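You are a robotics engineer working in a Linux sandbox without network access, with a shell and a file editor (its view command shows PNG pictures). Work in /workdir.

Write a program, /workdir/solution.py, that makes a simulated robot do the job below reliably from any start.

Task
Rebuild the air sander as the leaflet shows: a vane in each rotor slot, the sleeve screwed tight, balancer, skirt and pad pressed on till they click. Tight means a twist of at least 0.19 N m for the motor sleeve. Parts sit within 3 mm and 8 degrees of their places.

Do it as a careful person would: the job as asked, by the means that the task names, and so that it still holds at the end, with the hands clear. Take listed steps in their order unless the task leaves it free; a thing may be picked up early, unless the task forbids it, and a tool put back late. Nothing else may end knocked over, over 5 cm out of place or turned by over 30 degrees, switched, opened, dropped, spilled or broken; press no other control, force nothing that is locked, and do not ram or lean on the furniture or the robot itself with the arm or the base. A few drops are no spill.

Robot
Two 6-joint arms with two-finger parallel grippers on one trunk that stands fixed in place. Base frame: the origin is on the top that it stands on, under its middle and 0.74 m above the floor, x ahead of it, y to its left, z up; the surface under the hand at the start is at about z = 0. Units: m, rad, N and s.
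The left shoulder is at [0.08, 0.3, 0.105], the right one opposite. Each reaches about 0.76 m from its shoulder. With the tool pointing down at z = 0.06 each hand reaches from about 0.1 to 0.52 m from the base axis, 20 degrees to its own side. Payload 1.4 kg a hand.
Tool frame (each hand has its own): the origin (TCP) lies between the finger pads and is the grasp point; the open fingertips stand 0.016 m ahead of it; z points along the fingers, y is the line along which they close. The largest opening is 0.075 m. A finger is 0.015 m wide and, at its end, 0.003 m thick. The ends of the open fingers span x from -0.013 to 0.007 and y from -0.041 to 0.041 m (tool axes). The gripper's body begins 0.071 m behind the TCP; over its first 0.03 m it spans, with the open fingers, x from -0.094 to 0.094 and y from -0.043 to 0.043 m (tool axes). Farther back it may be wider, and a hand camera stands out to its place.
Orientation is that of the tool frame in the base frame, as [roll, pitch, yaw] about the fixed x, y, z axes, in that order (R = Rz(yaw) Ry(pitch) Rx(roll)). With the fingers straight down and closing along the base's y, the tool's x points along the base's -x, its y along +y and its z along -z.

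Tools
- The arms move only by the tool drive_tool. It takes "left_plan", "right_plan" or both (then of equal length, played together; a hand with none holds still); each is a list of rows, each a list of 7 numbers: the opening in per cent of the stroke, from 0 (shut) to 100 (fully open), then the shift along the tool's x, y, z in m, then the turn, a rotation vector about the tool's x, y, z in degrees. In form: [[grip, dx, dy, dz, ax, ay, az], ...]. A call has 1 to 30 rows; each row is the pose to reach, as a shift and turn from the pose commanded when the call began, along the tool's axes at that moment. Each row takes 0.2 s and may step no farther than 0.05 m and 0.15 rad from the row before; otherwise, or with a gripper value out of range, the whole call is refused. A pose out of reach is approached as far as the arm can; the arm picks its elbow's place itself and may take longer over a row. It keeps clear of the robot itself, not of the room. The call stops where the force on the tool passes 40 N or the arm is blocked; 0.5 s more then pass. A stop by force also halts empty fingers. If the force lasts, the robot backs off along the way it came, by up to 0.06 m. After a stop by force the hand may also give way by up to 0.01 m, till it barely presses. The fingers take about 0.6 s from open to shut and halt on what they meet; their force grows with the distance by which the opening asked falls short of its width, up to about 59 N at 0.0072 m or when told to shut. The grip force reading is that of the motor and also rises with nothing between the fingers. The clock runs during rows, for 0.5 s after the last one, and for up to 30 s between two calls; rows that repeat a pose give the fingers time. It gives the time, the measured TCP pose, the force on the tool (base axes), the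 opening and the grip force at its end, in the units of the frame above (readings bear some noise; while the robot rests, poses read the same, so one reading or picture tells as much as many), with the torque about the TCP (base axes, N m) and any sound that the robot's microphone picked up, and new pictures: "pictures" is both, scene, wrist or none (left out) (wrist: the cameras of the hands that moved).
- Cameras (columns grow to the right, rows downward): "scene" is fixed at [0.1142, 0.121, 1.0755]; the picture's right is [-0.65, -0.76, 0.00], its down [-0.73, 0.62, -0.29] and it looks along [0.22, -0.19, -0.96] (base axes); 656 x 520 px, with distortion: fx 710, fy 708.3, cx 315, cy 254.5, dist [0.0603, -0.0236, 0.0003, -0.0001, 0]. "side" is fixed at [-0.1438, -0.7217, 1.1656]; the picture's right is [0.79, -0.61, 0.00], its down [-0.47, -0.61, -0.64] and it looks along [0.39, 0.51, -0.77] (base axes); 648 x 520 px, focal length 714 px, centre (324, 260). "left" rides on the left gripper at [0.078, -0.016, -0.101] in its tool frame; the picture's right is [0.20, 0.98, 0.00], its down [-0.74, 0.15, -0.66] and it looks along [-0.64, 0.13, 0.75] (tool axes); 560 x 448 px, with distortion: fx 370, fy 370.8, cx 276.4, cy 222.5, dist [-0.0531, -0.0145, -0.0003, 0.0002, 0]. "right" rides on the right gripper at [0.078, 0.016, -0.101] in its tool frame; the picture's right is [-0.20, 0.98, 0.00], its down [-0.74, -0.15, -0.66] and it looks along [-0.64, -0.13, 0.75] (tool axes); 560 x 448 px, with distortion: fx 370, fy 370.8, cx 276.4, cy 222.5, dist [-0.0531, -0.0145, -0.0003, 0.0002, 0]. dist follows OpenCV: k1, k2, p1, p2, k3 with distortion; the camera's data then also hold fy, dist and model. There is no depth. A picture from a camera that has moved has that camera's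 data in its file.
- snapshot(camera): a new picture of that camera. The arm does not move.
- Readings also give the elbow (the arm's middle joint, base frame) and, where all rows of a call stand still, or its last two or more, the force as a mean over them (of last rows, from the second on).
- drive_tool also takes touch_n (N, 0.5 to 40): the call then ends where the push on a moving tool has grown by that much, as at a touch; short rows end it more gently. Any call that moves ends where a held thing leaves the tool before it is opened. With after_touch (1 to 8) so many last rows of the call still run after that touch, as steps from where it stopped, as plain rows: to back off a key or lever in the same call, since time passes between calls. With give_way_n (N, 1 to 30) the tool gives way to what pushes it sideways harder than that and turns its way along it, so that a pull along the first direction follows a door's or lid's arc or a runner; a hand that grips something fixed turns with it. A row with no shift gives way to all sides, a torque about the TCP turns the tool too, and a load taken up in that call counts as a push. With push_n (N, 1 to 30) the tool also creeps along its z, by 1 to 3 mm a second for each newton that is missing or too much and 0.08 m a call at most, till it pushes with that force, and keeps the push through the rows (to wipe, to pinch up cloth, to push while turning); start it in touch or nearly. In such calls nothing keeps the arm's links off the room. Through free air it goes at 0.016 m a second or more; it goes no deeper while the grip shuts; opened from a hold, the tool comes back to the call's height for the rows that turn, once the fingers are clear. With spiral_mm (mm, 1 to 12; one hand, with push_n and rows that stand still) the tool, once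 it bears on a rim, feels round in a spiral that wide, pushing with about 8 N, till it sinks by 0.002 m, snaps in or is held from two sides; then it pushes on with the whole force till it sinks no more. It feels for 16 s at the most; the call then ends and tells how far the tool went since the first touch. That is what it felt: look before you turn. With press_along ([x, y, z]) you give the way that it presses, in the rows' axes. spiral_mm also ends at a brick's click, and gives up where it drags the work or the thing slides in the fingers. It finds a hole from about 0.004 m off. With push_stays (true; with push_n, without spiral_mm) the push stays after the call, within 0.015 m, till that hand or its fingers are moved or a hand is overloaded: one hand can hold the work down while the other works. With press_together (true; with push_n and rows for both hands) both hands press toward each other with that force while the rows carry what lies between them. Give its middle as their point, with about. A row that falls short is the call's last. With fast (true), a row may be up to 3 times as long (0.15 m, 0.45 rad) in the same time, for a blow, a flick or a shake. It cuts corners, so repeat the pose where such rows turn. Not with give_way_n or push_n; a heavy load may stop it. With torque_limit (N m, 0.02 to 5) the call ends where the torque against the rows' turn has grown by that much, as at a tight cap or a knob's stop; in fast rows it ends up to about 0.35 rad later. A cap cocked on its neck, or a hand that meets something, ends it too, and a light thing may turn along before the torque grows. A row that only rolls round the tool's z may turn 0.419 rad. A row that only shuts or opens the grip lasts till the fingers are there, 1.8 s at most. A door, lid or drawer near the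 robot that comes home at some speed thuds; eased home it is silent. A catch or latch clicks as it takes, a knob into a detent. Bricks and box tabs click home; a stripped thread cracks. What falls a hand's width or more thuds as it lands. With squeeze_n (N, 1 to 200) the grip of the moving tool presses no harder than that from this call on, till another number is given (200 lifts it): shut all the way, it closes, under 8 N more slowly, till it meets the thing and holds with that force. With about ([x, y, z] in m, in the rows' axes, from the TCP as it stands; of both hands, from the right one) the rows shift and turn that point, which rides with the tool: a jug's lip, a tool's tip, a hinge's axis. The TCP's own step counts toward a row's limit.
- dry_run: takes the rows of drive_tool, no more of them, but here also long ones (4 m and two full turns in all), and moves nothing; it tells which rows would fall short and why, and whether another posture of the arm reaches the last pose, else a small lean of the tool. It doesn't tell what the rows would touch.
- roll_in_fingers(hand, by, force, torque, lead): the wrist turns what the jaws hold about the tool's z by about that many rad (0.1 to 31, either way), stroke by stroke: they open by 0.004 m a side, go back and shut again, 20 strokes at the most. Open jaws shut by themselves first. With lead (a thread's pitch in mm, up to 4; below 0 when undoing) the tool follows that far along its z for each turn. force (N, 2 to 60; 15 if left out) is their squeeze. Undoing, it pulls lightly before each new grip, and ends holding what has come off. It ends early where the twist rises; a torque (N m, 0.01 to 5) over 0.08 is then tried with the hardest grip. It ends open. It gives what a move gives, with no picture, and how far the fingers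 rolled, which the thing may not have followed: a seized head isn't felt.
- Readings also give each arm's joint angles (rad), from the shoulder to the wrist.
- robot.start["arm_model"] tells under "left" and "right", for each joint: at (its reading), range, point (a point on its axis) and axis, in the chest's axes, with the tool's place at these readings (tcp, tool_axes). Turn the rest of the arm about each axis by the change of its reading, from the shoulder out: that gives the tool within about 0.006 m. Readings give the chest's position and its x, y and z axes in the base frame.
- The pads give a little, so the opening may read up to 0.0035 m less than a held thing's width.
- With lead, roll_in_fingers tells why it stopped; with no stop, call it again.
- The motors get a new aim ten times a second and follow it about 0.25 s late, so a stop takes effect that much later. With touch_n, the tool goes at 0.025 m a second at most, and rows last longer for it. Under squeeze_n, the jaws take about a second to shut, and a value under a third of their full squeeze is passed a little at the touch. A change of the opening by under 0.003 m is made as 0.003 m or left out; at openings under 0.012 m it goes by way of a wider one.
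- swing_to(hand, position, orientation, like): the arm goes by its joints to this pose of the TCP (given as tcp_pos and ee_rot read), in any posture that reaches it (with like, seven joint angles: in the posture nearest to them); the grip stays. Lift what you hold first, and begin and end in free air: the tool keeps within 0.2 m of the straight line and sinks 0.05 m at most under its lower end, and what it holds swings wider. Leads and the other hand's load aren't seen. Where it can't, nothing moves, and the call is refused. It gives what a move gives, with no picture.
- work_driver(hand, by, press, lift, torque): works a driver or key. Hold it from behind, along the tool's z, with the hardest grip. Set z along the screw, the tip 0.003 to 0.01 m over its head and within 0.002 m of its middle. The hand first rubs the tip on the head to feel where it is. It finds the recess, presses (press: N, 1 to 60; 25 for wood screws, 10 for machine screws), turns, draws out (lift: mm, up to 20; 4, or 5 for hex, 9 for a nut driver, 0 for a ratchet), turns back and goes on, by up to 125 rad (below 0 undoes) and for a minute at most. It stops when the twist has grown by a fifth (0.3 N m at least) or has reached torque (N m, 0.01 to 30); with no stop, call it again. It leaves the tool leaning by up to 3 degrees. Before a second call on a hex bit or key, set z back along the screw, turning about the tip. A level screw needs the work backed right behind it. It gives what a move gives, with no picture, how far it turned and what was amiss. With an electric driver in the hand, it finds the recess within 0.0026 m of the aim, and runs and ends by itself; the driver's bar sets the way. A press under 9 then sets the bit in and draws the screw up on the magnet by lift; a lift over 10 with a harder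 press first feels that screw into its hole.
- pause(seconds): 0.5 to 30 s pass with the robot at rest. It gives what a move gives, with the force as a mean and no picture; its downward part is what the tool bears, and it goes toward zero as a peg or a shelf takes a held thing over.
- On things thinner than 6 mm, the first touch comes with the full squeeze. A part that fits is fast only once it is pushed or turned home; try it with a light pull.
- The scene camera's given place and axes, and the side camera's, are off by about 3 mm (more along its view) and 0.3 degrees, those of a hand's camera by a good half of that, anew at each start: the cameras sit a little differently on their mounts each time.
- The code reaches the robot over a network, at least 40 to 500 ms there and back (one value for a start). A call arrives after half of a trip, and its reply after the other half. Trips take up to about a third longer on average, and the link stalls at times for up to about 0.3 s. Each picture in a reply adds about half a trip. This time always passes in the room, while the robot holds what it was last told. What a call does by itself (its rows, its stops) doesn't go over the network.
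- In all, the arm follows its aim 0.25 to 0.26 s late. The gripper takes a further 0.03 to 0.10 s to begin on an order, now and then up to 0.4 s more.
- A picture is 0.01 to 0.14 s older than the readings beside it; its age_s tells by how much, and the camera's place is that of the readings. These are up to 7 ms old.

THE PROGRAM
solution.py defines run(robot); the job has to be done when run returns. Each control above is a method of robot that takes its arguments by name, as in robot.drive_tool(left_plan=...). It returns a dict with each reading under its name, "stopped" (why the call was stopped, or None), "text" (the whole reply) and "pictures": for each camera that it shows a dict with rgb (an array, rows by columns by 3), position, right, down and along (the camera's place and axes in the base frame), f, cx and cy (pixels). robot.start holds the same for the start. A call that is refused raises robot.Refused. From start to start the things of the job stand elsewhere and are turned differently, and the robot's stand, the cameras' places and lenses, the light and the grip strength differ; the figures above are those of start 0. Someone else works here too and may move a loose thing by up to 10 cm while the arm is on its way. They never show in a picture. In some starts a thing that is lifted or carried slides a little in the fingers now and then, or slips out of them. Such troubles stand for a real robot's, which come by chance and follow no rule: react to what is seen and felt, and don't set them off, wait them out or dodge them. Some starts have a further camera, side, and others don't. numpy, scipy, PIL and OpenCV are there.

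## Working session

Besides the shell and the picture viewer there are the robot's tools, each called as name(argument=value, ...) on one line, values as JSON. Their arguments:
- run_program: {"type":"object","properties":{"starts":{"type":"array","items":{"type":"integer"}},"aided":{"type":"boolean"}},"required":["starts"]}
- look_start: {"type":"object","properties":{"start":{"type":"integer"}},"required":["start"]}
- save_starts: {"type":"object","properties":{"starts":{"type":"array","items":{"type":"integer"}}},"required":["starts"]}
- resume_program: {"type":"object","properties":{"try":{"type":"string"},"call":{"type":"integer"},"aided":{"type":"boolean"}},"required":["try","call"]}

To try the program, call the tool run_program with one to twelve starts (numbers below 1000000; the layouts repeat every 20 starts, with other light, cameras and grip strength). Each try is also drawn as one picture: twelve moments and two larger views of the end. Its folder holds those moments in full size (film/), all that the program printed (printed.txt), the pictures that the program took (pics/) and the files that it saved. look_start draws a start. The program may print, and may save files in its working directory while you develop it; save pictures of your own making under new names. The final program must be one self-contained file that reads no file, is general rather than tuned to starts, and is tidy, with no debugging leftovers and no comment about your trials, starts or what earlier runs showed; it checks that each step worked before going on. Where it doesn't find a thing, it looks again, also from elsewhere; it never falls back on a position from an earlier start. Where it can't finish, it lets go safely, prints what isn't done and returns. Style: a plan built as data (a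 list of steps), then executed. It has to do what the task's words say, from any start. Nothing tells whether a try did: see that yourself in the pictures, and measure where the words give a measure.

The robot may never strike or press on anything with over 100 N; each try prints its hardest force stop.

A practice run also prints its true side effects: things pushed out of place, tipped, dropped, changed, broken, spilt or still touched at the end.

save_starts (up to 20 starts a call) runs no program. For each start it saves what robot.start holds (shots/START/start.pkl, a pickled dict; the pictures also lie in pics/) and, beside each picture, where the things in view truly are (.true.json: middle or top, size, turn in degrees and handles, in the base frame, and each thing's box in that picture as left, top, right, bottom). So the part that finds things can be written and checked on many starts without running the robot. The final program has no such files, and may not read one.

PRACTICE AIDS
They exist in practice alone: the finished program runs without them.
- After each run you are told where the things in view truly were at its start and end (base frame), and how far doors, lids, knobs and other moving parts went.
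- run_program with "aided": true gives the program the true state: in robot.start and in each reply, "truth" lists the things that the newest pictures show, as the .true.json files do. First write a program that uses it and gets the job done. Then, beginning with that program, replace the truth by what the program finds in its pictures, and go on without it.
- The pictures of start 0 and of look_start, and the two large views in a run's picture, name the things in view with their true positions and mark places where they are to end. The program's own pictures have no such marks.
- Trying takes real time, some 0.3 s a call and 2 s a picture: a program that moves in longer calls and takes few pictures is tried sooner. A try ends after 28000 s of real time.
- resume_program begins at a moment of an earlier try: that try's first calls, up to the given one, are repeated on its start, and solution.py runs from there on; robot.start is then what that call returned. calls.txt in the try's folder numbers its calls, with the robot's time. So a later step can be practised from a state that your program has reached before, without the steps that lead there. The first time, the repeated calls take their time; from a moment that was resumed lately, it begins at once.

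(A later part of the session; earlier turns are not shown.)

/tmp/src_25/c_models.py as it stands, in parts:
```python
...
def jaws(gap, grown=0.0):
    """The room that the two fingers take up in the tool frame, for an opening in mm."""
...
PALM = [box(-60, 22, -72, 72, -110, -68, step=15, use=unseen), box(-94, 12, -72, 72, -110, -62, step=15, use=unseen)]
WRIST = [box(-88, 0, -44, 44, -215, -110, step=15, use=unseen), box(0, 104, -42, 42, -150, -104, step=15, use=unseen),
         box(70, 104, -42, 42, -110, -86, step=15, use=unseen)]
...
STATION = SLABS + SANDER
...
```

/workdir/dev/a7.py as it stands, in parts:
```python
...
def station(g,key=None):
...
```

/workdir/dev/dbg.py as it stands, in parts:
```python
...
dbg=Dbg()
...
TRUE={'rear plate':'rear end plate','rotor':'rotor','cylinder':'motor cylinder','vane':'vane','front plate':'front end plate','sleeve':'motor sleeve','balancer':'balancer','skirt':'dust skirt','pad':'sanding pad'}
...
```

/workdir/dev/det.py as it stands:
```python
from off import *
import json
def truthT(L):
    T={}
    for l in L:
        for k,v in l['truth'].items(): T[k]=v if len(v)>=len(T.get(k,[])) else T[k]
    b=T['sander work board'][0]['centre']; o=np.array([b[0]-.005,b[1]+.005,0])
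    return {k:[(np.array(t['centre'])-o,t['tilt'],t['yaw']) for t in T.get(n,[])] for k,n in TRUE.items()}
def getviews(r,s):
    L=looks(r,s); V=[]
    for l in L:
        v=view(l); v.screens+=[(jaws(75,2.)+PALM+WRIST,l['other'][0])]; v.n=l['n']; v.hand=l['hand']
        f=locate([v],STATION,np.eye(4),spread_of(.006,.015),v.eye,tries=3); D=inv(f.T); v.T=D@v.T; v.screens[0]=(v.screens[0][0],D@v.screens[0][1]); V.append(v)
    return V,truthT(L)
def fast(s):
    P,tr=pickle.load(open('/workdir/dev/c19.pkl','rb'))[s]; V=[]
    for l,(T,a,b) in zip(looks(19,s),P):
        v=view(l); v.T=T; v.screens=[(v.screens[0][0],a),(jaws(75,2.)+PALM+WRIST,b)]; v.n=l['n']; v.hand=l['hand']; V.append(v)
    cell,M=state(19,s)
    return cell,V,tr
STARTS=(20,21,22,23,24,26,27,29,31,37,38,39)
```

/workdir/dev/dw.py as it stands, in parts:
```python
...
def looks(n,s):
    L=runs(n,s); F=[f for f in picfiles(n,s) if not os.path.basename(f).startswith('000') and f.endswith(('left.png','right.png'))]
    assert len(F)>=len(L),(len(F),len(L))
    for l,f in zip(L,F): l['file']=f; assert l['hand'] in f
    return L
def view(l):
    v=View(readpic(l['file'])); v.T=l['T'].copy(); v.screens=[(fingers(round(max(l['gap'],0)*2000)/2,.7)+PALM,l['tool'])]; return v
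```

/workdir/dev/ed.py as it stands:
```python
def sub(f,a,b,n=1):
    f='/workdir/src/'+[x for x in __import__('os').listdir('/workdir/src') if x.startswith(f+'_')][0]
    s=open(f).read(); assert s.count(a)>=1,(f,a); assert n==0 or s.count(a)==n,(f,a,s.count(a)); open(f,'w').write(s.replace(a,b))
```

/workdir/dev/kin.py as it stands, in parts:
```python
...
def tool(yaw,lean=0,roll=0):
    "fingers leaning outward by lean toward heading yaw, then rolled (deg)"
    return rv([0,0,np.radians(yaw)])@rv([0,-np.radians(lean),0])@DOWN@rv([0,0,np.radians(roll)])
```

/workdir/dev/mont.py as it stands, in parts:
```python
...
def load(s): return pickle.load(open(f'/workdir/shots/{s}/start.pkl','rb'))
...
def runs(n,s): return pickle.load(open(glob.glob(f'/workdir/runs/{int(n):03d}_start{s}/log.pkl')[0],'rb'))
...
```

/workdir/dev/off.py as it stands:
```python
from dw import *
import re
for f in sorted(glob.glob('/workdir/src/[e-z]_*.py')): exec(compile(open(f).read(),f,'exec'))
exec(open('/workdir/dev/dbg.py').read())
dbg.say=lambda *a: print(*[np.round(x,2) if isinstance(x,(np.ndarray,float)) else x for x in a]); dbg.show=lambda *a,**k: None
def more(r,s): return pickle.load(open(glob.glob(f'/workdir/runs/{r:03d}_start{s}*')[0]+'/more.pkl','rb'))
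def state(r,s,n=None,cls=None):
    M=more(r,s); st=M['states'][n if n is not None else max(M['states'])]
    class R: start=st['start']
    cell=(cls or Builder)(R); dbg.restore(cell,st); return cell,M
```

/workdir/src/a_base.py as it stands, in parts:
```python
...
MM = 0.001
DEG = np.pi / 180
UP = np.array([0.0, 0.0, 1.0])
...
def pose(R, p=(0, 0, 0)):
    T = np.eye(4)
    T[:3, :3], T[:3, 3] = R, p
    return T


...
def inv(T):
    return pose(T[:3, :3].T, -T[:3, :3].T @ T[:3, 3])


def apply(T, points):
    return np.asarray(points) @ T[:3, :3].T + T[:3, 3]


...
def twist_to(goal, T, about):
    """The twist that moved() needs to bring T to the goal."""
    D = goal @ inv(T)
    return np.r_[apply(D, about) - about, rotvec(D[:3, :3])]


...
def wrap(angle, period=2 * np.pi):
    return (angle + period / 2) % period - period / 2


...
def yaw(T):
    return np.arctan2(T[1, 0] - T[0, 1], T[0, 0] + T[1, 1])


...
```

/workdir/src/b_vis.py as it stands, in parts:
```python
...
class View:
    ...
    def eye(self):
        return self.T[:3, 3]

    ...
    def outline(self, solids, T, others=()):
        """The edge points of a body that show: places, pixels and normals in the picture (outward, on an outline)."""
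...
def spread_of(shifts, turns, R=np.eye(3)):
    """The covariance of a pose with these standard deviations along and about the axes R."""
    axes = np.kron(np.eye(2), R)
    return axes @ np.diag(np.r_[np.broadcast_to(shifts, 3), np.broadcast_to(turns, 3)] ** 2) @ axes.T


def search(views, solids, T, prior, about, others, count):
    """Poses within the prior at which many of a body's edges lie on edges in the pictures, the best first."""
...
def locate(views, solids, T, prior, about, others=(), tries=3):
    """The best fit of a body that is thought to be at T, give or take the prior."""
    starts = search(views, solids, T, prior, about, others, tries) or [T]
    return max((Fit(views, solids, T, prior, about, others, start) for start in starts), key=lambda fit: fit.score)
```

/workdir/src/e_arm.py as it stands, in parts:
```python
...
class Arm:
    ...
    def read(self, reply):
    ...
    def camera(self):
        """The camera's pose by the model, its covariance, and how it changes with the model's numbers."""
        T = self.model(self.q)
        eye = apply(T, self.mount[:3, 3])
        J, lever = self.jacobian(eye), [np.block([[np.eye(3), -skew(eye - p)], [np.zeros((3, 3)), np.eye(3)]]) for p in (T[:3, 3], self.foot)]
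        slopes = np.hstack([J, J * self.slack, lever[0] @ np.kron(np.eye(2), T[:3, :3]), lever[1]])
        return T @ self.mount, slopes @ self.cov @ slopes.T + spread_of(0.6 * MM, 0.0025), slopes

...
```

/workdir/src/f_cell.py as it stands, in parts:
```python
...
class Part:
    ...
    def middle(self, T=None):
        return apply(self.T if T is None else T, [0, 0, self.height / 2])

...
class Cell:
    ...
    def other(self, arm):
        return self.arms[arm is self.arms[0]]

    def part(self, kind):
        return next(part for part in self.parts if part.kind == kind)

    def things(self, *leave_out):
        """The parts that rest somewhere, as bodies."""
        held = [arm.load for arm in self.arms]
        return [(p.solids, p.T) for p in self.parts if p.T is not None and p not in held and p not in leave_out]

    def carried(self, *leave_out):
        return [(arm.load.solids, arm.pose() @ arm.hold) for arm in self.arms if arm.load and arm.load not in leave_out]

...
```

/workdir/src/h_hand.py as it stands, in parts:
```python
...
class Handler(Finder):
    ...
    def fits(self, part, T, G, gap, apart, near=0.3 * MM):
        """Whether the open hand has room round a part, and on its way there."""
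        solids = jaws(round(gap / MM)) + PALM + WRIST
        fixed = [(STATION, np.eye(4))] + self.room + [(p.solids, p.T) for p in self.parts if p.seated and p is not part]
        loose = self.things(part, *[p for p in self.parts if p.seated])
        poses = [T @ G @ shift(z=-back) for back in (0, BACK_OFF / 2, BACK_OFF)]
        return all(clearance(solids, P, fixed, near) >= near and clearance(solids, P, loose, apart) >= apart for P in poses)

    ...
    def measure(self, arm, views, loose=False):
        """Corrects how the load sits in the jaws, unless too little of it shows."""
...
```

View /workdir/runs/030_start110/film.png

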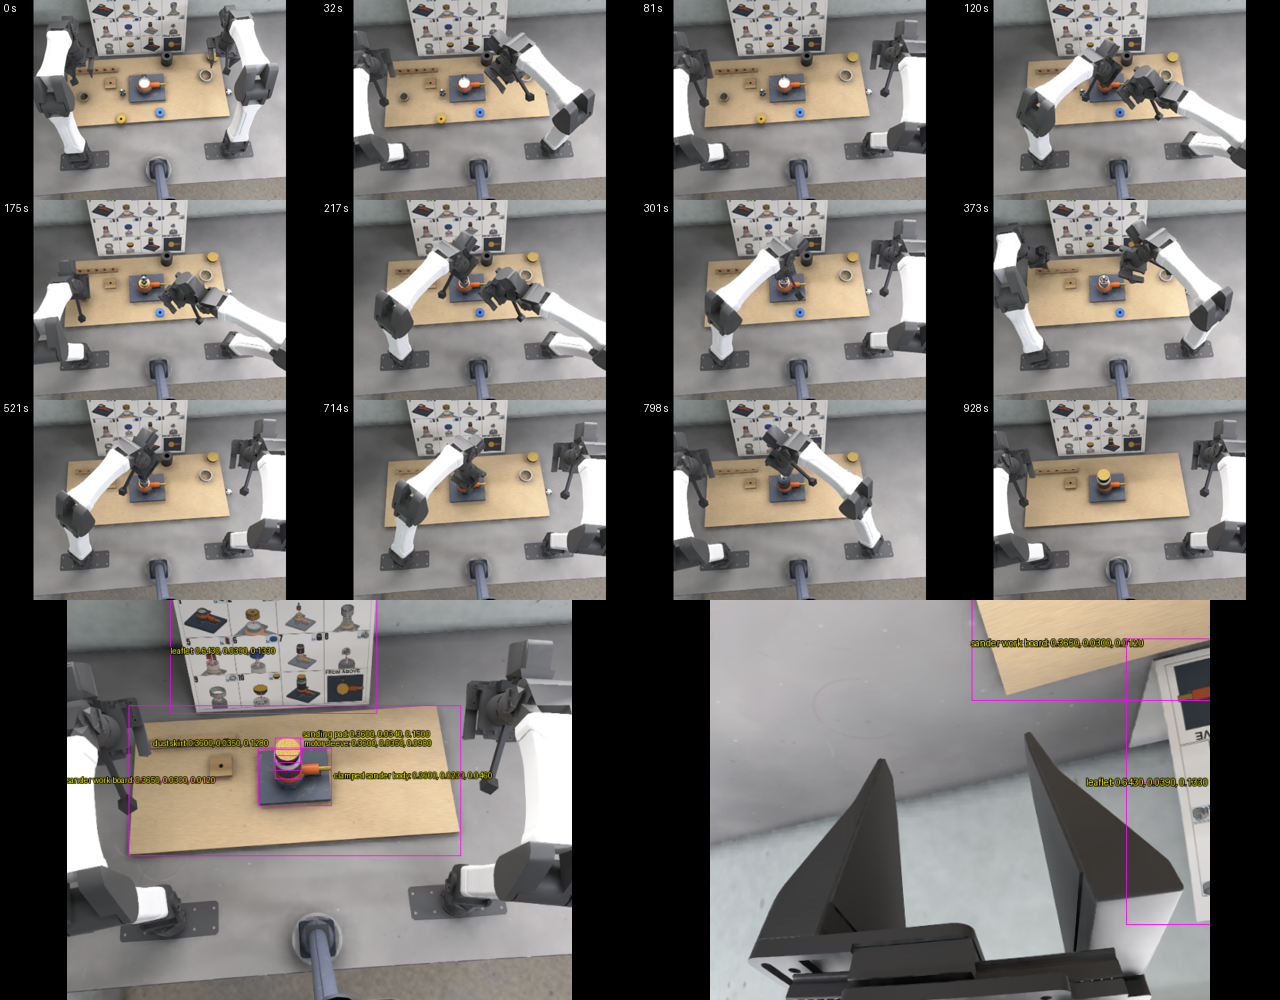

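```bash
cd /workdir/dev; export OMP_NUM_THREADS=1; cat > d15.py <<'E'
from det import *
r=int(sys.argv[1])
for s in map(int,sys.argv[3:]):
    L=runs(r,s); M=more(r,s); n0=[n for n,st in M['states'].items() if st['tag'].startswith('STEP '+sys.argv[2])][0]
    o=None; prev=None
    for l in L:
        if 'sander work board' in l['truth']: b=l['truth']['sander work board'][0]['centre']; o=np.array([b[0]-.005,b[1]+.005,0])
        if l['n']<n0: continue
        row=[(k[:7],np.round((np.array(l['truth'][k][0]['centre'])-o)*1e3).astype(int).tolist(),l['truth'][k][0]['tilt'],l['truth'][k][0]['yaw']) for k in ('rotor','balancer','sanding pad') if k in l['truth'] and np.hypot(*(np.array(l['truth'][k][0]['centre'])-o)[:2])<.03]
        if row!=prev: print(s,l['n'],*row)
        prev=row
E
python3 d15.py 30 11 110 | cut -c1-170; python3 d15.py 30 13 116 | cut -c1-170; ./lg 30 116 701 800 'look \|step ' | grep -v "fit balancer"
```

```text
110 552 ('rotor', [1, 1, 109], 0, -154.0)
110 569 ('rotor', [1, 1, 109], 0, -154.0) ('balance', [-3, -2, 158], 1, -98.0)
110 572 ('rotor', [1, 1, 109], 0, -154.0) ('balance', [2, 4, 158], 1, -98.0)
110 575 ('rotor', [1, 0, 109], 0, -154.0) ('balance', [1, 3, 144], 1, -99.0)
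110 578 ('rotor', [1, 0, 109], 0, -154.0) ('balance', [0, 3, 151], 1, -98.0)
110 587 ('rotor', [1, 0, 109], 0, -154.0) ('balance', [1, 3, 151], 1, -98.0)
110 590 ('rotor', [1, 1, 109], 0, -154.0) ('balance', [1, 4, 138], 1, -98.0)
110 598 ('rotor', [0, 0, 109], 0, -154.0) ('balance', [1, 3, 137], 0, -98.0)
110 663 ('rotor', [0, 0, 109], 0, -154.0) ('balance', [1, 3, 137], 0, -98.0) ('sanding', [-3, -2, 166], 2, 70.0)
110 664 ('rotor', [0, 0, 109], 0, -154.0) ('balance', [1, 3, 137], 0, -98.0) ('sanding', [-3, -3, 166], 2, 70.0)
110 666 ('rotor', [0, 0, 109], 0, -154.0) ('balance', [1, 3, 137], 0, -98.0) ('sanding', [-2, -1, 159], 2, 70.0)
110 669 ('rotor', [0, 0, 109], 0, -154.0) ('balance', [1, 3, 137], 0, -98.0) ('sanding', [-1, -3, 159], 2, 72.0)
110 672 ('rotor', [0, 0, 109], 0, -154.0) ('balance', [1, 3, 137], 0, -98.0) ('sanding', [0, -1, 162], 1, 72.0)
110 676 ('rotor', [1, 1, 109], 2, -154.0) ('balance', [2, 5, 137], 2, -98.0) ('sanding', [2, 1, 152], 3, 72.0)
110 685 ('rotor', [1, 0, 109], 0, -154.0) ('balance', [1, 3, 137], 0, -98.0) ('sanding', [0, -1, 150], 0, 71.0)
116 701 ('rotor', [0, 0, 109], 0, 71.0) ('balance', [1, 3, 137], 0, -94.0)
116 722 ('rotor', [0, 0, 109], 0, 71.0) ('balance', [1, 3, 137], 0, -94.0) ('sanding', [-6, 1, 169], 1, 163.0)
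116 725 ('rotor', [0, 0, 109], 0, 71.0) ('balance', [1, 3, 137], 0, -94.0) ('sanding', [-3, -1, 170], 1, 162.0)
116 726 ('rotor', [0, 0, 109], 0, 71.0) ('balance', [1, 3, 137], 0, -94.0) ('sanding', [-3, -1, 169], 1, 162.0)
116 728 ('rotor', [0, 0, 109], 0, 71.0) ('balance', [1, 3, 137], 0, -94.0) ('sanding', [-3, -2, 162], 2, 163.0)
116 731 ('rotor', [0, 0, 109], 0, 71.0) ('balance', [1, 3, 137], 0, -94.0) ('sanding', [-1, -3, 162], 2, 164.0)
116 735 ('rotor', [0, 0, 109], 0, 71.0) ('balance', [1, 4, 137], 0, -94.0) ('sanding', [-1, -3, 158], 2, 164.0)
116 736 ('rotor', [1, 0, 109], 0, 71.0) ('balance', [1, 4, 137], 0, -94.0) ('sanding', [-1, -3, 158], 2, 164.0)
116 746 ('rotor', [0, 1, 109], 0, 71.0) ('balance', [1, 4, 137], 0, -95.0) ('sanding', [-6, -3, 167], 2, 162.0)
116 749 ('rotor', [0, 1, 109], 0, 71.0) ('balance', [1, 4, 137], 0, -95.0) ('sanding', [-2, -3, 165], 1, 165.0)
116 750 ('rotor', [0, 1, 109], 0, 71.0) ('balance', [1, 4, 137], 0, -95.0) ('sanding', [-2, -3, 166], 1, 165.0)
116 752 ('rotor', [1, 1, 109], 0, 71.0) ('balance', [1, 4, 137], 0, -95.0) ('sanding', [-4, -5, 158], 2, 165.0)
116 755 ('rotor', [1, 1, 109], 0, 71.0) ('balance', [1, 4, 137], 0, -95.0) ('sanding', [-2, -3, 165], 1, 165.0)
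116 758 ('rotor', [1, 1, 109], 0, 71.0) ('balance', [1, 4, 137], 0, -95.0) ('sanding', [-4, -5, 158], 2, 165.0)
116 761 ('rotor', [1, 1, 109], 0, 71.0) ('balance', [1, 4, 137], 0, -95.0) ('sanding', [-3, -5, 158], 2, 166.0)
116 762 ('rotor', [1, 1, 109], 0, 71.0) ('balance', [1, 4, 137], 0, -95.0) ('sanding', [-3, -5, 159], 2, 166.0)
116 764 ('rotor', [1, 1, 109], 0, 71.0) ('balance', [1, 4, 137], 0, -95.0) ('sanding', [-3, -4, 160], 2, 166.0)
116 771 ('rotor', [1, 1, 109], 1, 71.0) ('balance', [1, 4, 137], 1, -95.0) ('sanding', [-2, -3, 158], 2, 166.0)
116 782 ('rotor', [1, 1, 109], 0, 71.0) ('balance', [1, 4, 137], 0, -95.0) ('sanding', [-2, -1, 164], 2, 163.0)
116 785 ('rotor', [1, 1, 109], 0, 71.0) ('balance', [1, 4, 137], 0, -95.0) ('sanding', [-1, -2, 164], 1, 164.0)
116 786 ('rotor', [1, 1, 109], 0, 71.0) ('balance', [1, 4, 137], 0, -95.0) ('sanding', [-1, -3, 164], 1, 164.0)
116 789 ('rotor', [1, 1, 109], 1, 71.0) ('balance', [1, 4, 137], 1, -95.0) ('sanding', [1, 0, 152], 2, 164.0)
116 798 ('rotor', [1, 1, 109], 0, 71.0) ('balance', [1, 4, 137], 0, -95.0) ('sanding', [0, -1, 150], 0, 164.0)
[701 974s] fit skirt q=0.72 n=363 at [ 0.13 0.16 119.15] up [ 0.21 -0.03] yaw 47.6 d [ 0.27 -0.02 -0.15 0.51 3.66 -0.02]
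[701 974s] sits? skirt [0.23 0.01 0.15] 0.21 True
[701 974s] === mark 701 STEP 13 pad real 2297
[701 974s] sits? pad [ 32.31 407.69 140.76] 1.06 False
[701 974s] plan pad right direct lean 30 4.33 0.02 [-0.07 -0.03 2.31 0.29 1.58 -0.03] [ 0.91 0.54 1. 1.05 1.54 -0.08]
[704 980s] fit pad q=0.65 n=114 at [ 32.22 -408.18 -0.71] up [-1.04 -0.23] yaw 0.1 d [-0.08 0.63 1.05 10.84 -0.94 1.39]
[704 980s] sight pad 0.62 0 3
[706 982s] fit pad q=0.66 n=114 at [ 31.79 -408.16 -0.64] up [-1.14 -0.19] yaw 0.1 d [-0.45 0.03 0.07 -0.74 -1.75 -0.02]
[712 988s] fit pad q=0.64 n=114 at [ 31.96 -408.24 -0.66] up [-1.12 -0.15] yaw 0.1 d [ 0.18 -0.08 -0.02 -0.63 0.25 -0.01]
[715 991s] fit pad q=0.67 n=114 at [ 31.8 -408.27 -0.57] up [-1.12 -0.12] yaw 0.1 d [-0.16 -0.02 0.09 -0.58 0.05 -0.01]
[717 994s] shut pad 48.4 50.5
[719 995s] fit pad q=0.70 n=110 at [ 33.05 -409.68 23.03] up [-1.7 -0.15] yaw 0.1 d [ 0.3 -0.91 -0.8 0.88 -2.74 -0.08]
[719 995s] hold [ 8.98 -0.91 26.32] gap 48.4
[721 1002s] === mark 721 pad above real 2345
[723 1002s] fit pad q=0.44 n=199 at [ -4.38 2.16 157.05] up [-0.32 0.24] yaw 60.6 d [ 1.1 1.37 -0.93 -6.5 -10.36 -0.05]
[723 1002s] fit pad q=0.44 n=201 at [ -5.48 0.21 156.86] up [1.13 2.34] yaw 60.6 d [ 0.27 -0.18 -1.14 -43.02 15.08 0.82]
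[723 1002s] align [ -0.7 -5.7 -0.09 4.31 5.59 -10.55]
[726 1004s] fit pad q=0.41 n=199 at [ -1.59 0.39 156.95] up [-0.38 0.06] yaw 59.3 d [ 0.38 0.2 -0.13 -1.58 -8.65 -0.05]
[726 1004s] fit pad q=0.43 n=202 at [ -2.77 -1.85 156.68] up [1.29 2.47] yaw 59.3 d [ -0.47 -1.58 -0.41 -43.69 20.59 1.35]
[726 1004s] align [-0.43 -2.49 0.03 0.96 6.65 12.71]
[729 1007s] fit pad q=0.43 n=198 at [ -1.17 0.13 149.23] up [0.23 0.22] yaw 60.0 d [-0.05 0.04 0.08 0.92 -0.44 -0.02]
[729 1007s] fit pad q=0.45 n=212 at [ -1.74 -3.09 149.51] up [0.51 2.92] yaw 60.2 d [ -0.57 -2.66 0.34 -46.23 4.44 2.64]
[729 1007s] align [-0.21 -1.9 1.27 3.87 -4.05 -0.67]
[732 1009s] fit pad q=0.42 n=211 at [ 0.17 -0.68 149.26] up [-0.83 0.8 ] yaw 61.7 d [ 0.19 0. -0.14 -1.76 -1.96 0.02]
[732 1009s] fit pad q=0.42 n=211 at [ 0.18 -0.7 149.28] up [-0.86 0.81] yaw 61.7 d [ 0.2 -0.01 -0.13 -1.91 -2.49 0.02]
[732 1009s] align [ -0.09 0.02 1.24 14.15 14.19 -29.82]
[734 1014s] sunk 5.78 [-1.76 38.85 -4.61 -0.05 -2.63 0.36]
[736 1014s] fit pad q=0.44 n=209 at [ 0.55 -0.33 145.25] up [-0.71 1.06] yaw 61.8 d [ 0.09 0.02 0.04 0.78 -2.68 0.02]
[736 1014s] fit pad q=0.44 n=209 at [ 0.54 -0.4 145.27] up [-0.75 1.12] yaw 61.8 d [ 0.08 -0.04 0.06 -0.26 -3.48 0.02]
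[736 1014s] seen [ 0.45 0.41 6.25 -18.7 -12.03 30.95]
[737 1017s] press 4 3.98 [5.2, 4.2, 13.2]
[738 1018s] press 8 3.07 [2.9, 0.7, 13.8]
[739 1019s] press 12 1.73 [0.7, -2.8, 14.9]
[740 1020s] press 16 -0.54 [0.0, -2.1, 19.1]
[741 1021s] press 20 -1.38 [-0.5, -3.7, 23.5]
[742 1022s] press 24 -6.15 [-2.3, -6.3, 21.8]
[743 1023s] press 28 -6.74 [1.1, 0.4, 30.7]
[744 1025s] BLOCKED pad
[747 1026s] fit pad q=0.43 n=198 at [ -3.71 -1.3 154.07] up [ 0.15 -0.11] yaw 59.8 d [-0.17 -0.03 0.06 -1.33 1.11 0.04]
[747 1026s] fit pad q=0.43 n=198 at [ -3.71 -1.39 154.05] up [ 0.17 -0. ] yaw 59.8 d [-0.17 -0.1 0.05 -3.19 1.46 0.11]
[747 1026s] align [ 2.04 -3.07 -3.56 -1.91 -2.59 2.75]
[750 1028s] fit pad q=0.42 n=208 at [ 0.08 -0.47 152.75] up [-1.36 0.37] yaw 62.5 d [ 0.05 0.13 -0.04 3.04 -0.47 0.01]
[750 1028s] fit pad q=0.42 n=208 at [ 0.09 -0.42 152.74] up [-1.33 0.31] yaw 62.5 d [ 0.06 0.17 -0.05 4.05 0.03 -0. ]
[750 1028s] align [ -0.33 0.06 -2.25 6.91 23.63 -43.22]
[753 1031s] fit pad q=0.38 n=208 at [ -1.87 -3.47 145.38] up [-0.51 1.87] yaw 62.5 d [ 0.23 -0.14 -0.33 -9.81 0.92 0.09]
[753 1031s] fit pad q=0.40 n=231 at [ -1.7 -3.36 145.29] up [-0.45 1.91] yaw 62.5 d [ 0.41 -0.02 -0.43 -10.58 1.98 0.15]
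[753 1031s] align [ 2.94 -0.47 5.18 32.82 8.27 -43.8 ]
[756 1033s] fit pad q=0.43 n=208 at [ 0.02 -0.25 152.24] up [-1.48 0.56] yaw 62.4 d [ 0.01 0.26 0.18 7.53 -3.63 0.04]
[756 1033s] fit pad q=0.42 n=208 at [ 0.04 -0.2 152.24] up [-1.5 0.5] yaw 62.4 d [ 0.03 0.31 0.18 8.65 -3.93 -0.02]
[756 1033s] align [ -0.64 -0.11 -1.74 10.37 25.68 -41.78]
[759 1036s] fit pad q=0.42 n=207 at [ -2.1 -3.28 145.6 ] up [-0.66 1.53] yaw 62.5 d [-0.63 -0.96 0.53 -4.11 3.66 -0.04]
[759 1036s] fit pad q=0.43 n=229 at [ -2.24 -3.41 145.58] up [-0.49 1.66] yaw 62.5 d [-0.73 -1.07 0.52 -6.34 6.65 -0.05]
[759 1036s] align [ 2.79 -0.7 4.94 26.93 10.99 -44.05]
[762 1038s] fit pad q=0.43 n=231 at [ -1.47 -3.14 145.69] up [-0.76 1.61] yaw 63.0 d [ 0.18 0.34 -0.22 0.21 1.67 -0.03]
[762 1038s] fit pad q=0.42 n=229 at [ -1.61 -3.36 145.68] up [-0.61 1.76] yaw 63.0 d [ 0.06 0.14 -0.23 -2.42 4.28 -0.04]
[762 1038s] align [ 2.29 -0.32 4.85 28.45 12.58 -51.73]
[765 1041s] fit pad q=0.42 n=207 at [ -1.15 -2.4 147.42] up [-1.06 1.21] yaw 62.9 d [-0.07 -0.04 0.14 3.55 -1.99 0.02]
[765 1041s] fit pad q=0.42 n=233 at [ -2.22 -4.88 147.54] up [0.03 3.45] yaw 63.0 d [ -0.93 -2.1 0.24 -35.57 17.02 0.3 ]
[765 1041s] align [ 1.47 -0.25 3.09 21.59 17.92 -51.19]
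[768 1043s] fit pad q=0.43 n=208 at [ -0.97 -1.9 147.72] up [-1.15 0.96] yaw 62.9 d [ 0.07 0.33 -0.06 3.19 -0.5 0.01]
[768 1043s] fit pad q=0.42 n=206 at [ -1.12 -2.43 147.85] up [-1.16 1.21] yaw 62.9 d [-0.08 -0.15 0.08 -1.15 -0.7 0.01]
[768 1043s] align [ 1.22 -0.31 2.78 17.22 19.57 -51.33]
[770 1048s] sunk 6.46 [-2.16 41.05 -1.98 -2.84 -3.28 0.07]
[772 1048s] fit pad q=0.44 n=230 at [ -0.12 -0.81 145.52] up [-0.83 1.17] yaw 62.9 d [ 0.1 -0.09 -0.16 -1.78 4.14 -0.04]
[772 1048s] fit pad q=0.44 n=230 at [ -0.14 -0.83 145.53] up [-0.8 1.15] yaw 62.9 d [ 0.09 -0.11 -0.15 -1.57 4.58 -0.02]
[772 1048s] seen [ -0.17 -0.34 6.52 -20.7 -13.91 50.4 ]
[773 1050s] press 4 4.13 [4.3, 3.6, 14.0]
[774 1051s] press 8 3.14 [1.4, 0.4, 15.2]
[775 1052s] press 12 1.95 [-0.5, -2.7, 16.7]
[776 1053s] press 16 -0.91 [1.9, -0.5, 22.5]
[777 1054s] press 20 -2.81 [0.7, 0.0, 24.5]
[778 1056s] press 24 -5.74 [1.0, 0.1, 27.2]
[779 1057s] press 28 -6.55 [2.7, 1.6, 32.7]
[780 1058s] BLOCKED pad
[783 1060s] fit pad q=0.45 n=199 at [ -0.36 0.92 151.79] up [ 0.02 -0.44] yaw 60.0 d [-0.02 0.19 0.03 3.59 -1.67 -0.08]
[783 1060s] fit pad q=0.45 n=199 at [ -0.36 1.03 151.76] up [ 0.05 -0.48] yaw 60.0 d [-0.01 0.3 0. 4.4 -1.09 -0.1 ]
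[783 1060s] align [-0.71 -1.66 -1.28 -7.64 -0.37 0.49]
[786 1063s] fit pad q=0.43 n=209 at [ 1.08 -0.3 151.5 ] up [-0.86 0.24] yaw 61.6 d [ 0.3 0.36 -0.32 -1.85 -2.49 -0.02]
[786 1063s] fit pad q=0.43 n=209 at [ 1.11 -0.31 151.48] up [-0.88 0.3 ] yaw 61.6 d [ 0.33 0.37 -0.34 -2.93 -2.78 -0.01]
[786 1063s] align [ -0.23 0.02 -1. 4.45 14.96 -28.45]
[788 1068s] sunk -0.84 [-2.25 29.17 -0.28 -1.76 -3.74 -0.4 ]
[790 1068s] fit pad q=0.40 n=229 at [ 3.24 2.3 138.91] up [-0. 1.07] yaw 61.7 d [-0.03 -0.35 0.21 2.13 2.24 -0.05]
[790 1068s] fit pad q=0.41 n=229 at [ 3.19 2.26 138.95] up [0.01 1.06] yaw 61.7 d [-0.08 -0.4 0.24 2.4 2.47 -0.06]
[790 1068s] seen [ 2.62 2.6 -0.09 -18.7 0.19 28.83]
[791 1070s] press 4 -1.23 [3.6, 1.9, 11.6]
[792 1071s] press 8 -2.33 [-3.9, -4.3, 8.1]
[793 1072s] press 12 -3.96 [-5.0, -7.0, 9.7]
[794 1073s] ! drive_tool None ['heard: snap']
[794 1073s] press 16 -5.35 [-4.8, -5.7, 15.0]
[799 1078s] fit pad q=0.49 n=285 at [ 1.8 1.29 137.06] up [-0.76 -1.61] yaw 61.7 d [ 1.04 1.28 -1.94 28.16 -13.27 0.24]
[799 1078s] sits? pad [1.18 1.59 1.94] 1.78 True
[799 1078s] === mark 799 END real 2602
```

```bash
cd /workdir/dev; cat ovs.py; python3 ovs.py 30 116:723,729,732; ./lg 30 116 719 740 'step \|fit ' | grep look; grep -h -A3 "\] seen" ../runs/0{29,30}_start*/log.txt | grep -B1 "press 4 " | grep seen | sed 's/.*seen \[//' | awk '{print $3}' | sort -n | tr '\n' ' '
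```

```text
"""ovs.py run start:call,call ... : montage of overlays from several starts"""
from mont import *
r=int(sys.argv[1]); F=[]
for a in sys.argv[2:]:
    s,c=a.split(':'); d=f'/workdir/runs/{r:03d}_start{s}'
    for n in c.split(','):
        k=None
        if '/' in n: n,k=n.split('/')
        G=sorted(glob.glob(d+f'/o_{int(n):04d}_*.jpg')); F+=[G[int(i)] for i in k] if k else G
print(len(F)); F=F[:20]; n=4 if len(F)<=12 else 5; z=340 if n==4 else 272
save('a',grid([cv2.resize(cv2.imread(f)[...,::-1],(z,z),interpolation=cv2.INTER_AREA) for f in F],n))
18
[719 995s] look right q=0.73 n=35 d= [-0.29 0.27 0.01 0.17 0.28 0.62]
[722 1002s] look right q=0.62 n=120 d= [ 0.93 -0.52 0.35 0.93 -1.55 -2.62]
[723 1002s] look left q=0.00 n=0 d= [0. 0. 0. 0. 0. 0.]
[725 1004s] look right q=0.61 n=134 d= [ 0.97 -0.26 0.87 1.61 -3.31 -1.43]
[726 1004s] look left q=0.00 n=0 d= [0. 0. 0. 0. 0. 0.]
[728 1007s] look right q=0.60 n=121 d= [ 0.56 -0.22 0.41 1.74 -1.13 -2.05]
[729 1007s] look left q=0.00 n=0 d= [0. 0. 0. 0. 0. 0.]
[731 1009s] look right q=0.61 n=118 d= [-0.2 0.34 0.48 0.92 -1.52 1.58]
[732 1009s] look left q=0.00 n=0 d= [0. 0. 0. 0. 0. 0.]
[735 1014s] look right q=0.62 n=120 d= [-0.99 0.54 0.03 0.79 0.94 2.31]
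[736 1014s] look left q=0.00 n=0 d= [0. 0. 0. 0. 0. 0.]
-0.09 0.76 0.98 1.02 1.21 1.23 1.25 1.28 1.3 1.3 1.31 1.31 1.31 1.37 1.39 1.41 1.43 1.44 1.45 1.47 1.48 1.48 1.49 1.5 1.51 1.52 1.53 1.56 1.57 1.58 1.6 1.6 1.61 1.64 1.64 1.65 1.67 1.68 1.68 1.68 1.69 1.7 1.73 1.82 1.84 1.85 2.04 3.33 5.29 5.45 5.48 5.63 5.67 5.71 5.81 5.82 6.01 6.25 6.52 6.62 7.88 
```

View /workdir/v/a.png

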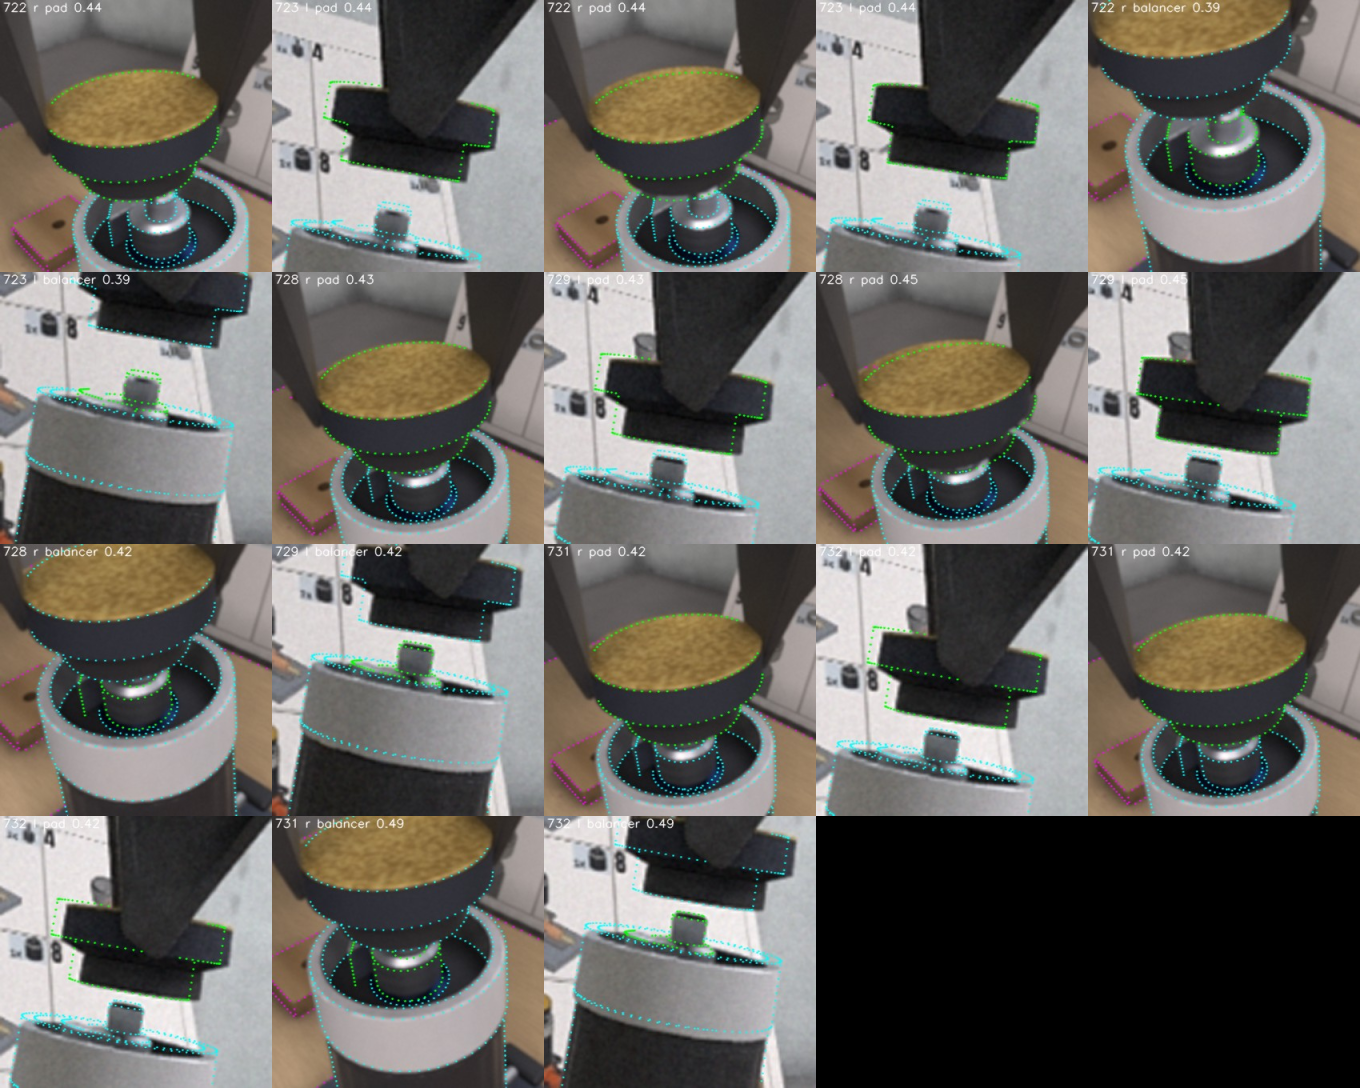

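```bash
cd /workdir/dev; python3 - <<'E'
import glob,re,collections
for d in sorted(glob.glob('/workdir/runs/0[23][509]_start*')):
    if d.split('/')[-1][:3] not in ('025','029','030'): continue
    step='setup'; bad=collections.Counter(); few=collections.Counter(); ph=''
    try: L=open(d+'/log.txt',errors='ignore').read().split('\n')
    except OSError: continue
    for l in L:
        m=re.search(r'STEP \d+ (.*) real',l)
        if m: step=m.group(1); ph=''
        if 'above real' in l: ph='^'
        m=re.search(r'look (\w+) q=([\d.]+) n=(\d+)',l)
        if m and step!='setup':
            if float(m[2])<.42 or int(m[3])<20: bad[step+ph+m[1][0]]+=1
            elif int(m[3])<60 and ph: few[step+ph+m[1][0]]+=1
    print(d.split('/')[-1],dict(bad),'few',dict(few))
E
grep -A12 "\] seen \[ *[-0-9.]* *[-0-9.]* *[3-9]\." ../runs/0{29,30}_start*/log.txt | grep -B1 -A8 "press 4 " | grep "seen\|snap\|BLOCK" | sed 's/.*runs.//; s/  */ /g' | cut -c1-100 | head -40
```

```text
025_start43 {'balancerr': 2} few {}
025_start44 {} few {}
025_start45 {} few {}
025_start47 {} few {}
025_start48 {'rotorr': 3} few {}
025_start50 {} few {}
025_start51 {} few {'cylinder^l': 4}
025_start56 {'rotorl': 1, 'skirt^l': 9, 'pad^l': 11} few {}
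025_start57 {} few {}
025_start58 {} few {}
025_start59 {'rotorl': 4, 'skirtr': 2} few {}
029_start60 {'skirtr': 1, 'padr': 1} few {}
029_start61 {'vanel': 4} few {}
029_start62 {} few {}
029_start66 {} few {}
029_start68 {'skirtr': 3} few {}
029_start69 {'skirtr': 2, 'padr': 2} few {'rotor^l': 7, 'pad^l': 3}
029_start72 {} few {}
029_start74 {'vanel': 1} few {}
029_start75 {'padr': 2} few {}
029_start77 {} few {}
029_start93 {} few {}
030_start103 {} few {}
030_start104 {} few {}
030_start105 {} few {}
030_start106 {} few {}
030_start108 {} few {}
030_start109 {'rotorl': 2, 'skirtr': 2, 'padr': 2} few {}
030_start110 {} few {}
030_start111 {} few {'cylinder^l': 2}
030_start114 {'front plater': 1, 'padr': 1} few {}
030_start116 {'skirt^l': 11, 'pad^l': 18} few {}
030_start117 {'skirtr': 4} few {}
029_start60/log.txt:[681 1035s] seen [ 0.47 0.15 5.29 -21.39 20.99 9.49]
029_start60/log.txt-[685 1041s] ! drive_tool None ['heard: snap']
029_start60/log.txt:[718 1084s] seen [ 0.81 0.59 5.67 -9.69 16.39 -16.56]
029_start60/log.txt-[722 1090s] ! drive_tool None ['heard: snap']
029_start61/log.txt:[622 862s] seen [ 0.21 0.39 5.63 -12.71 3.23 4.18]
029_start61/log.txt-[626 867s] ! drive_tool None ['heard: snap']
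029_start61/log.txt-[678 921s] ! drive_tool None ['heard: snap']
029_start68/log.txt:[637 1087s] seen [ 0.41 0.41 5.81 -4.28 14.4 -22.09]
029_start68/log.txt-[642 1096s] ! drive_tool None ['heard: snap']
029_start69/log.txt:[659 1014s] seen [ -0.45 -0.24 6.62 -22.61 1.22 9.75]
029_start69/log.txt-[662 1019s] ! drive_tool None ['heard: snap']
029_start69/log.txt:[714 1075s] seen [ -0.13 0.23 3.33 -25.86 -0.03 35.33]
029_start69/log.txt-[719 1081s] ! drive_tool None ['heard: snap']
029_start72/log.txt:[694 1134s] seen [ 0.96 0.58 5.45 -20.06 7.65 28.71]
029_start72/log.txt-[698 1140s] ! drive_tool None ['heard: snap']
029_start75/log.txt:[632 923s] seen [ 0.46 0.3 6.01 -2.8 2.96 9.09]
029_start75/log.txt-[635 927s] ! drive_tool None ['heard: snap']
030_start103/log.txt:[668 1261s] seen [ 1.31 1.01 5.71 -18.48 26.77 -25.57]
030_start103/log.txt-[670 1266s] ! drive_tool None ['heard: snap']
030_start105/log.txt:[660 920s] seen [ 0.63 0.57 5.82 -18.18 9.41 14.16]
030_start105/log.txt-[664 925s] ! drive_tool None ['heard: snap']
030_start114/log.txt:[624 853s] seen [ 0.61 0.66 5.48 -25.15 1.51 55.71]
030_start114/log.txt-[628 857s] ! drive_tool None ['heard: snap']
030_start116/log.txt:[736 1014s] seen [ 0.45 0.41 6.25 -18.7 -12.03 30.95]
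030_start116/log.txt-[744 1025s] BLOCKED pad
030_start116/log.txt:[772 1048s] seen [ -0.17 -0.34 6.52 -20.7 -13.91 50.4 ]
030_start116/log.txt-[780 1058s] BLOCKED pad
030_start117/log.txt:[646 875s] seen [ 0.26 0.87 7.88 -12.28 17.64 -12.08]
030_start117/log.txt-[649 879s] ! drive_tool None ['heard: snap']
```

```bash
cd /workdir/dev; export OMP_NUM_THREADS=1 OPENBLAS_NUM_THREADS=1; cp -r ../src /tmp/src_30; python3 - <<'E'
from ed import sub
sub('b','''    def edges(self, eye):
        """The points, tangents and outward normals''','''    def placed(self, T):
        solid = copy.copy(self)
        solid.place, solid.back = T @ self.place, self.back @ inv(T)
        solid.middle, solid.cloud = apply(T, self.middle), apply(T, self.cloud)
        return solid

    def edges(self, eye):
        """The points, tangents and outward normals''')
sub('f','''    def look(self, arm):
''','''    def landmarks(self, view):
        """The solids that tell a camera's pose, and the bodies that may hide them. Fitted round parts stand in for the station."""
        in_view = len(view.outline(STATION, np.eye(4), self.things() + self.carried())[0]) >= 40
        fitted = [] if in_view else [part for part in self.parts if part.seated and part.period < 0.1]
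        return STATION + [solid.placed(part.T) for part in fitted for solid in part.solids], self.things(*fitted) + self.carried()

    def look(self, arm):
''')
sub('f','''            fit = locate([view], STATION, np.eye(4), prior, view.eye, self.things() + self.carried(), tries=2)
''','''            solids, others = self.landmarks(view)
            fit = locate([view], solids, np.eye(4), prior, view.eye, others, tries=2)
''')
sub('h','''        part, tool = arm.load, arm.pose()

        def within(shifts, turns):
            prior = spread_of(np.array(shifts) * MM, turns, tool[:3, :3])
''','''        part, tool = arm.load, arm.pose()
        spin = spread_of(0, [0, 0, 0.08 * (part.kind == "balancer" and len(views) > 1)], (tool @ arm.hold)[:3, :3])

        def within(shifts, turns):
            prior = spread_of(np.array(shifts) * MM, turns, tool[:3, :3]) + spin
''')
E
cat > d16.py <<'E'
from det import *
def V(l):
    v=view(l); v.screens+=[(jaws(75,2.)+PALM+WRIST,l['other'][0])]; return v
def origin_of(L):
    for l in L:
        if 'sander work board' in l['truth']: b=l['truth']['sander work board'][0]['centre']; return np.array([b[0]-.005,b[1]+.005,0])
say=dbg.say; dbg.say=lambda *a:None
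if sys.argv[1]=='pad':
  for r,s,tag in ((30,116,'pad above'),(30,116,'skirt above'),(25,56,'pad above'),(25,56,'skirt above')):
    M=more(r,s); st=[n for n,x in M['states'].items() if x['tag']==tag][0]; cell,M=state(r,s,st); LL=looks(r,s); L={l['n']:l for l in LL}; o=origin_of(LL)
    for p in cell.parts: p.losses=0
    arm=[a for a in cell.arms if a.load][0]; other=cell.other(arm); hold=arm.hold
    for n in [n for n in L if n>st and n+1 in L and L[n]['hand']==arm.hand][:4]:
        a,b=V(L[n]),V(L[n+1]); arm.pose=lambda q=None,T=L[n]['tool']: T
        prior=other.camera()[1]; solids,others=cell.landmarks(b); f=locate([b],solids,np.eye(4),prior,b.eye,others,2); D=inv(f.T); b.T=D@b.T
        cell.measure(arm,[a,b]); t=L[n]['truth'][TRUE[arm.load.kind]][0]
        print(s,n,'cam q %.2f n %d'%(f.quality,f.count),twist_to(f.T,np.eye(4),UP*.14)*1e3,'fit q %.2f'%dbg.fits[-1]['quality'],'err',(arm.load.middle(arm.pose()@arm.hold)-(np.array(t['centre'])-o))*1e3)
else:
  for a in sys.argv[2:]:
    r,s=map(int,a.split(':')); M=more(r,s); st=[n for n,x in M['states'].items() if x['tag']=='balancer above'][0]; cell,M=state(r,s,st); LL=looks(r,s); L={l['n']:l for l in LL}
    arm=[a for a in cell.arms if a.load][0]; out=[]; end=min(n for n in M['states'] if n>st)
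    for n in [n for n in L if st<n<end-3 and n+1 in L and L[n]['hand']==arm.hand][:5]:
        arm.pose=lambda q=None,T=L[n]['tool']: T; t=L[n]['truth'].get('balancer')
        old=L[n+1]['load'][0][1]
        cell.measure(arm,[V(L[n]),V(L[n+1])])
        if t: out.append('%.1f>%.1f'%(wrap(yaw(old)-t[0]['yaw']*DEG)/DEG,wrap(yaw(arm.pose()@arm.hold)-t[0]['yaw']*DEG)/DEG))
    print(s,*out,flush=True)
E
(python3 d16.py pad > o1.txt 2>&1 & python3 d16.py bal 30:110 30:116 30:103 30:104 30:105 30:106 30:108 30:109 30:111 30:114 30:117 29:60 29:61 29:62 29:68 29:69 29:72 29:74 29:75 29:93 > o2.txt 2>&1; wait); cat o1.txt o2.txt
```

```text
116 722 cam q 0.72 n 222 [-0.23  0.12 -1.91  3.92  2.97 -0.14] fit q 0.64 err [ 0.34 -0.22  0.17]
116 725 cam q 0.70 n 221 [-0.34  0.07 -2.19  3.99  3.59 -0.34] fit q 0.64 err [-0.24 -0.31 -0.78]
116 728 cam q 0.71 n 220 [-0.36  0.08 -1.9   3.78  3.1  -0.35] fit q 0.59 err [ 0.2   0.2  -0.43]
116 731 cam q 0.71 n 220 [-0.26  0.12 -1.98  4.01  3.24 -0.18] fit q 0.57 err [-0.82  0.45 -0.26]
116 662 cam q 0.67 n 128 [-0.31 -0.88  0.07 -0.92  0.56 -1.89] fit q 0.55 err [-0.1   0.2   0.69]
116 665 cam q 0.68 n 127 [-0.15 -0.57  0.22 -0.92  0.   -1.16] fit q 0.48 err [ 0.56  0.31 -0.09]
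116 668 cam q 0.67 n 127 [-0.08 -0.58  0.31 -1.02 -0.06 -1.1 ] fit q 0.48 err [-0.16 -0.33 -0.  ]
116 671 cam q 0.66 n 127 [-0.08 -0.59  0.27 -0.93 -0.11 -1.11] fit q 0.52 err [-0.5   0.01  0.3 ]
56 743 cam q 0.64 n 205 [ 0.01  0.02 -1.51  2.76  2.82 -0.01] fit q 0.67 err [-0.11  0.33  0.17]
56 746 cam q 0.61 n 205 [-0.06  0.16 -1.55  3.17  2.81  0.16] fit q 0.62 err [-0.04  0.06 -0.19]
56 749 cam q 0.63 n 202 [-0.15 -0.   -1.55  2.96  3.03 -0.23] fit q 0.57 err [ 0.05 -0.14  0.14]
56 752 cam q 0.61 n 202 [-0.13 -0.13 -1.47  2.55  3.04 -0.42] fit q 0.57 err [-0.76 -0.18  0.26]
56 689 cam q 0.59 n 133 [-0.5  -1.29 -1.18  0.48  2.88 -2.82] fit q 0.53 err [-0.23 -0.18 -0.11]
56 692 cam q 0.61 n 117 [ 0.25 -0.49  0.75 -1.39 -0.82 -0.57] fit q 0.54 err [0.84 0.71 0.03]
56 695 cam q 0.62 n 121 [ 0.25 -0.29  0.55 -1.23 -0.49 -0.22] fit q 0.48 err [ 0.4   0.49 -0.09]
56 698 cam q 0.61 n 120 [ 0.28 -0.39  0.66 -1.08 -0.74 -0.37] fit q 0.47 err [0.16 0.37 0.03]
110 8.0>10.6 8.1>1.5 8.9>1.8 8.2>8.3 8.3>10.2
116 4.1>1.9 4.9>0.7 4.2>-0.8 4.5>3.1 4.4>0.7
103 3.8>2.9 3.3>1.9 3.1>1.2 3.6>1.7 3.4>0.6
104 4.6>2.4 4.4>0.3 3.7>2.3 4.2>2.2 3.6>2.7
105 -2.2>0.8 -1.7>1.0 -1.3>1.1 -1.7>0.1 -1.5>1.1
106 -1.8>0.9 -2.0>1.6 -2.3>2.2 -2.2>1.9 -1.7>2.3
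108 -1.0>0.9 -0.8>0.8 -1.0>0.1 -1.2>-0.0 -1.0>0.3
109 -3.1>-2.2 -2.8>-1.7 -2.8>-1.8 -2.7>-0.9
111 1.6>0.6 1.2>0.4 1.6>0.4 1.4>0.4 1.4>1.0
114 4.4>3.1 4.4>4.2 3.8>4.1 3.7>4.0 3.6>2.2
117 -2.3>-3.1 -1.9>0.8 -1.6>-1.1 -1.8>1.6 -1.5>1.7
60 -0.8>-0.5 -0.7>-0.5 -0.7>0.9
61 3.8>1.0 3.9>6.1 3.6>7.7 3.6>5.3
62 -0.3>0.4 -0.9>-0.6 -0.9>0.7
68 1.5>6.5 1.5>-0.5 2.0>1.0 1.9>1.9 2.0>2.9
69 -1.1>1.7 -0.9>2.1 -1.0>2.7 -1.0>2.6 -0.9>0.7
72 2.4>1.4 2.2>0.8 2.3>2.3 1.8>1.8 1.8>1.9
74 3.4>0.9 3.1>-0.1 3.0>1.5 3.2>1.3 3.6>2.1
75 3.3>3.0 2.9>2.3 3.3>2.8 2.9>2.3 2.6>1.7
93 -0.4>-0.3 -1.0>-1.3 -1.0>-0.8 -0.7>-0.4 -0.9>-0.7
```

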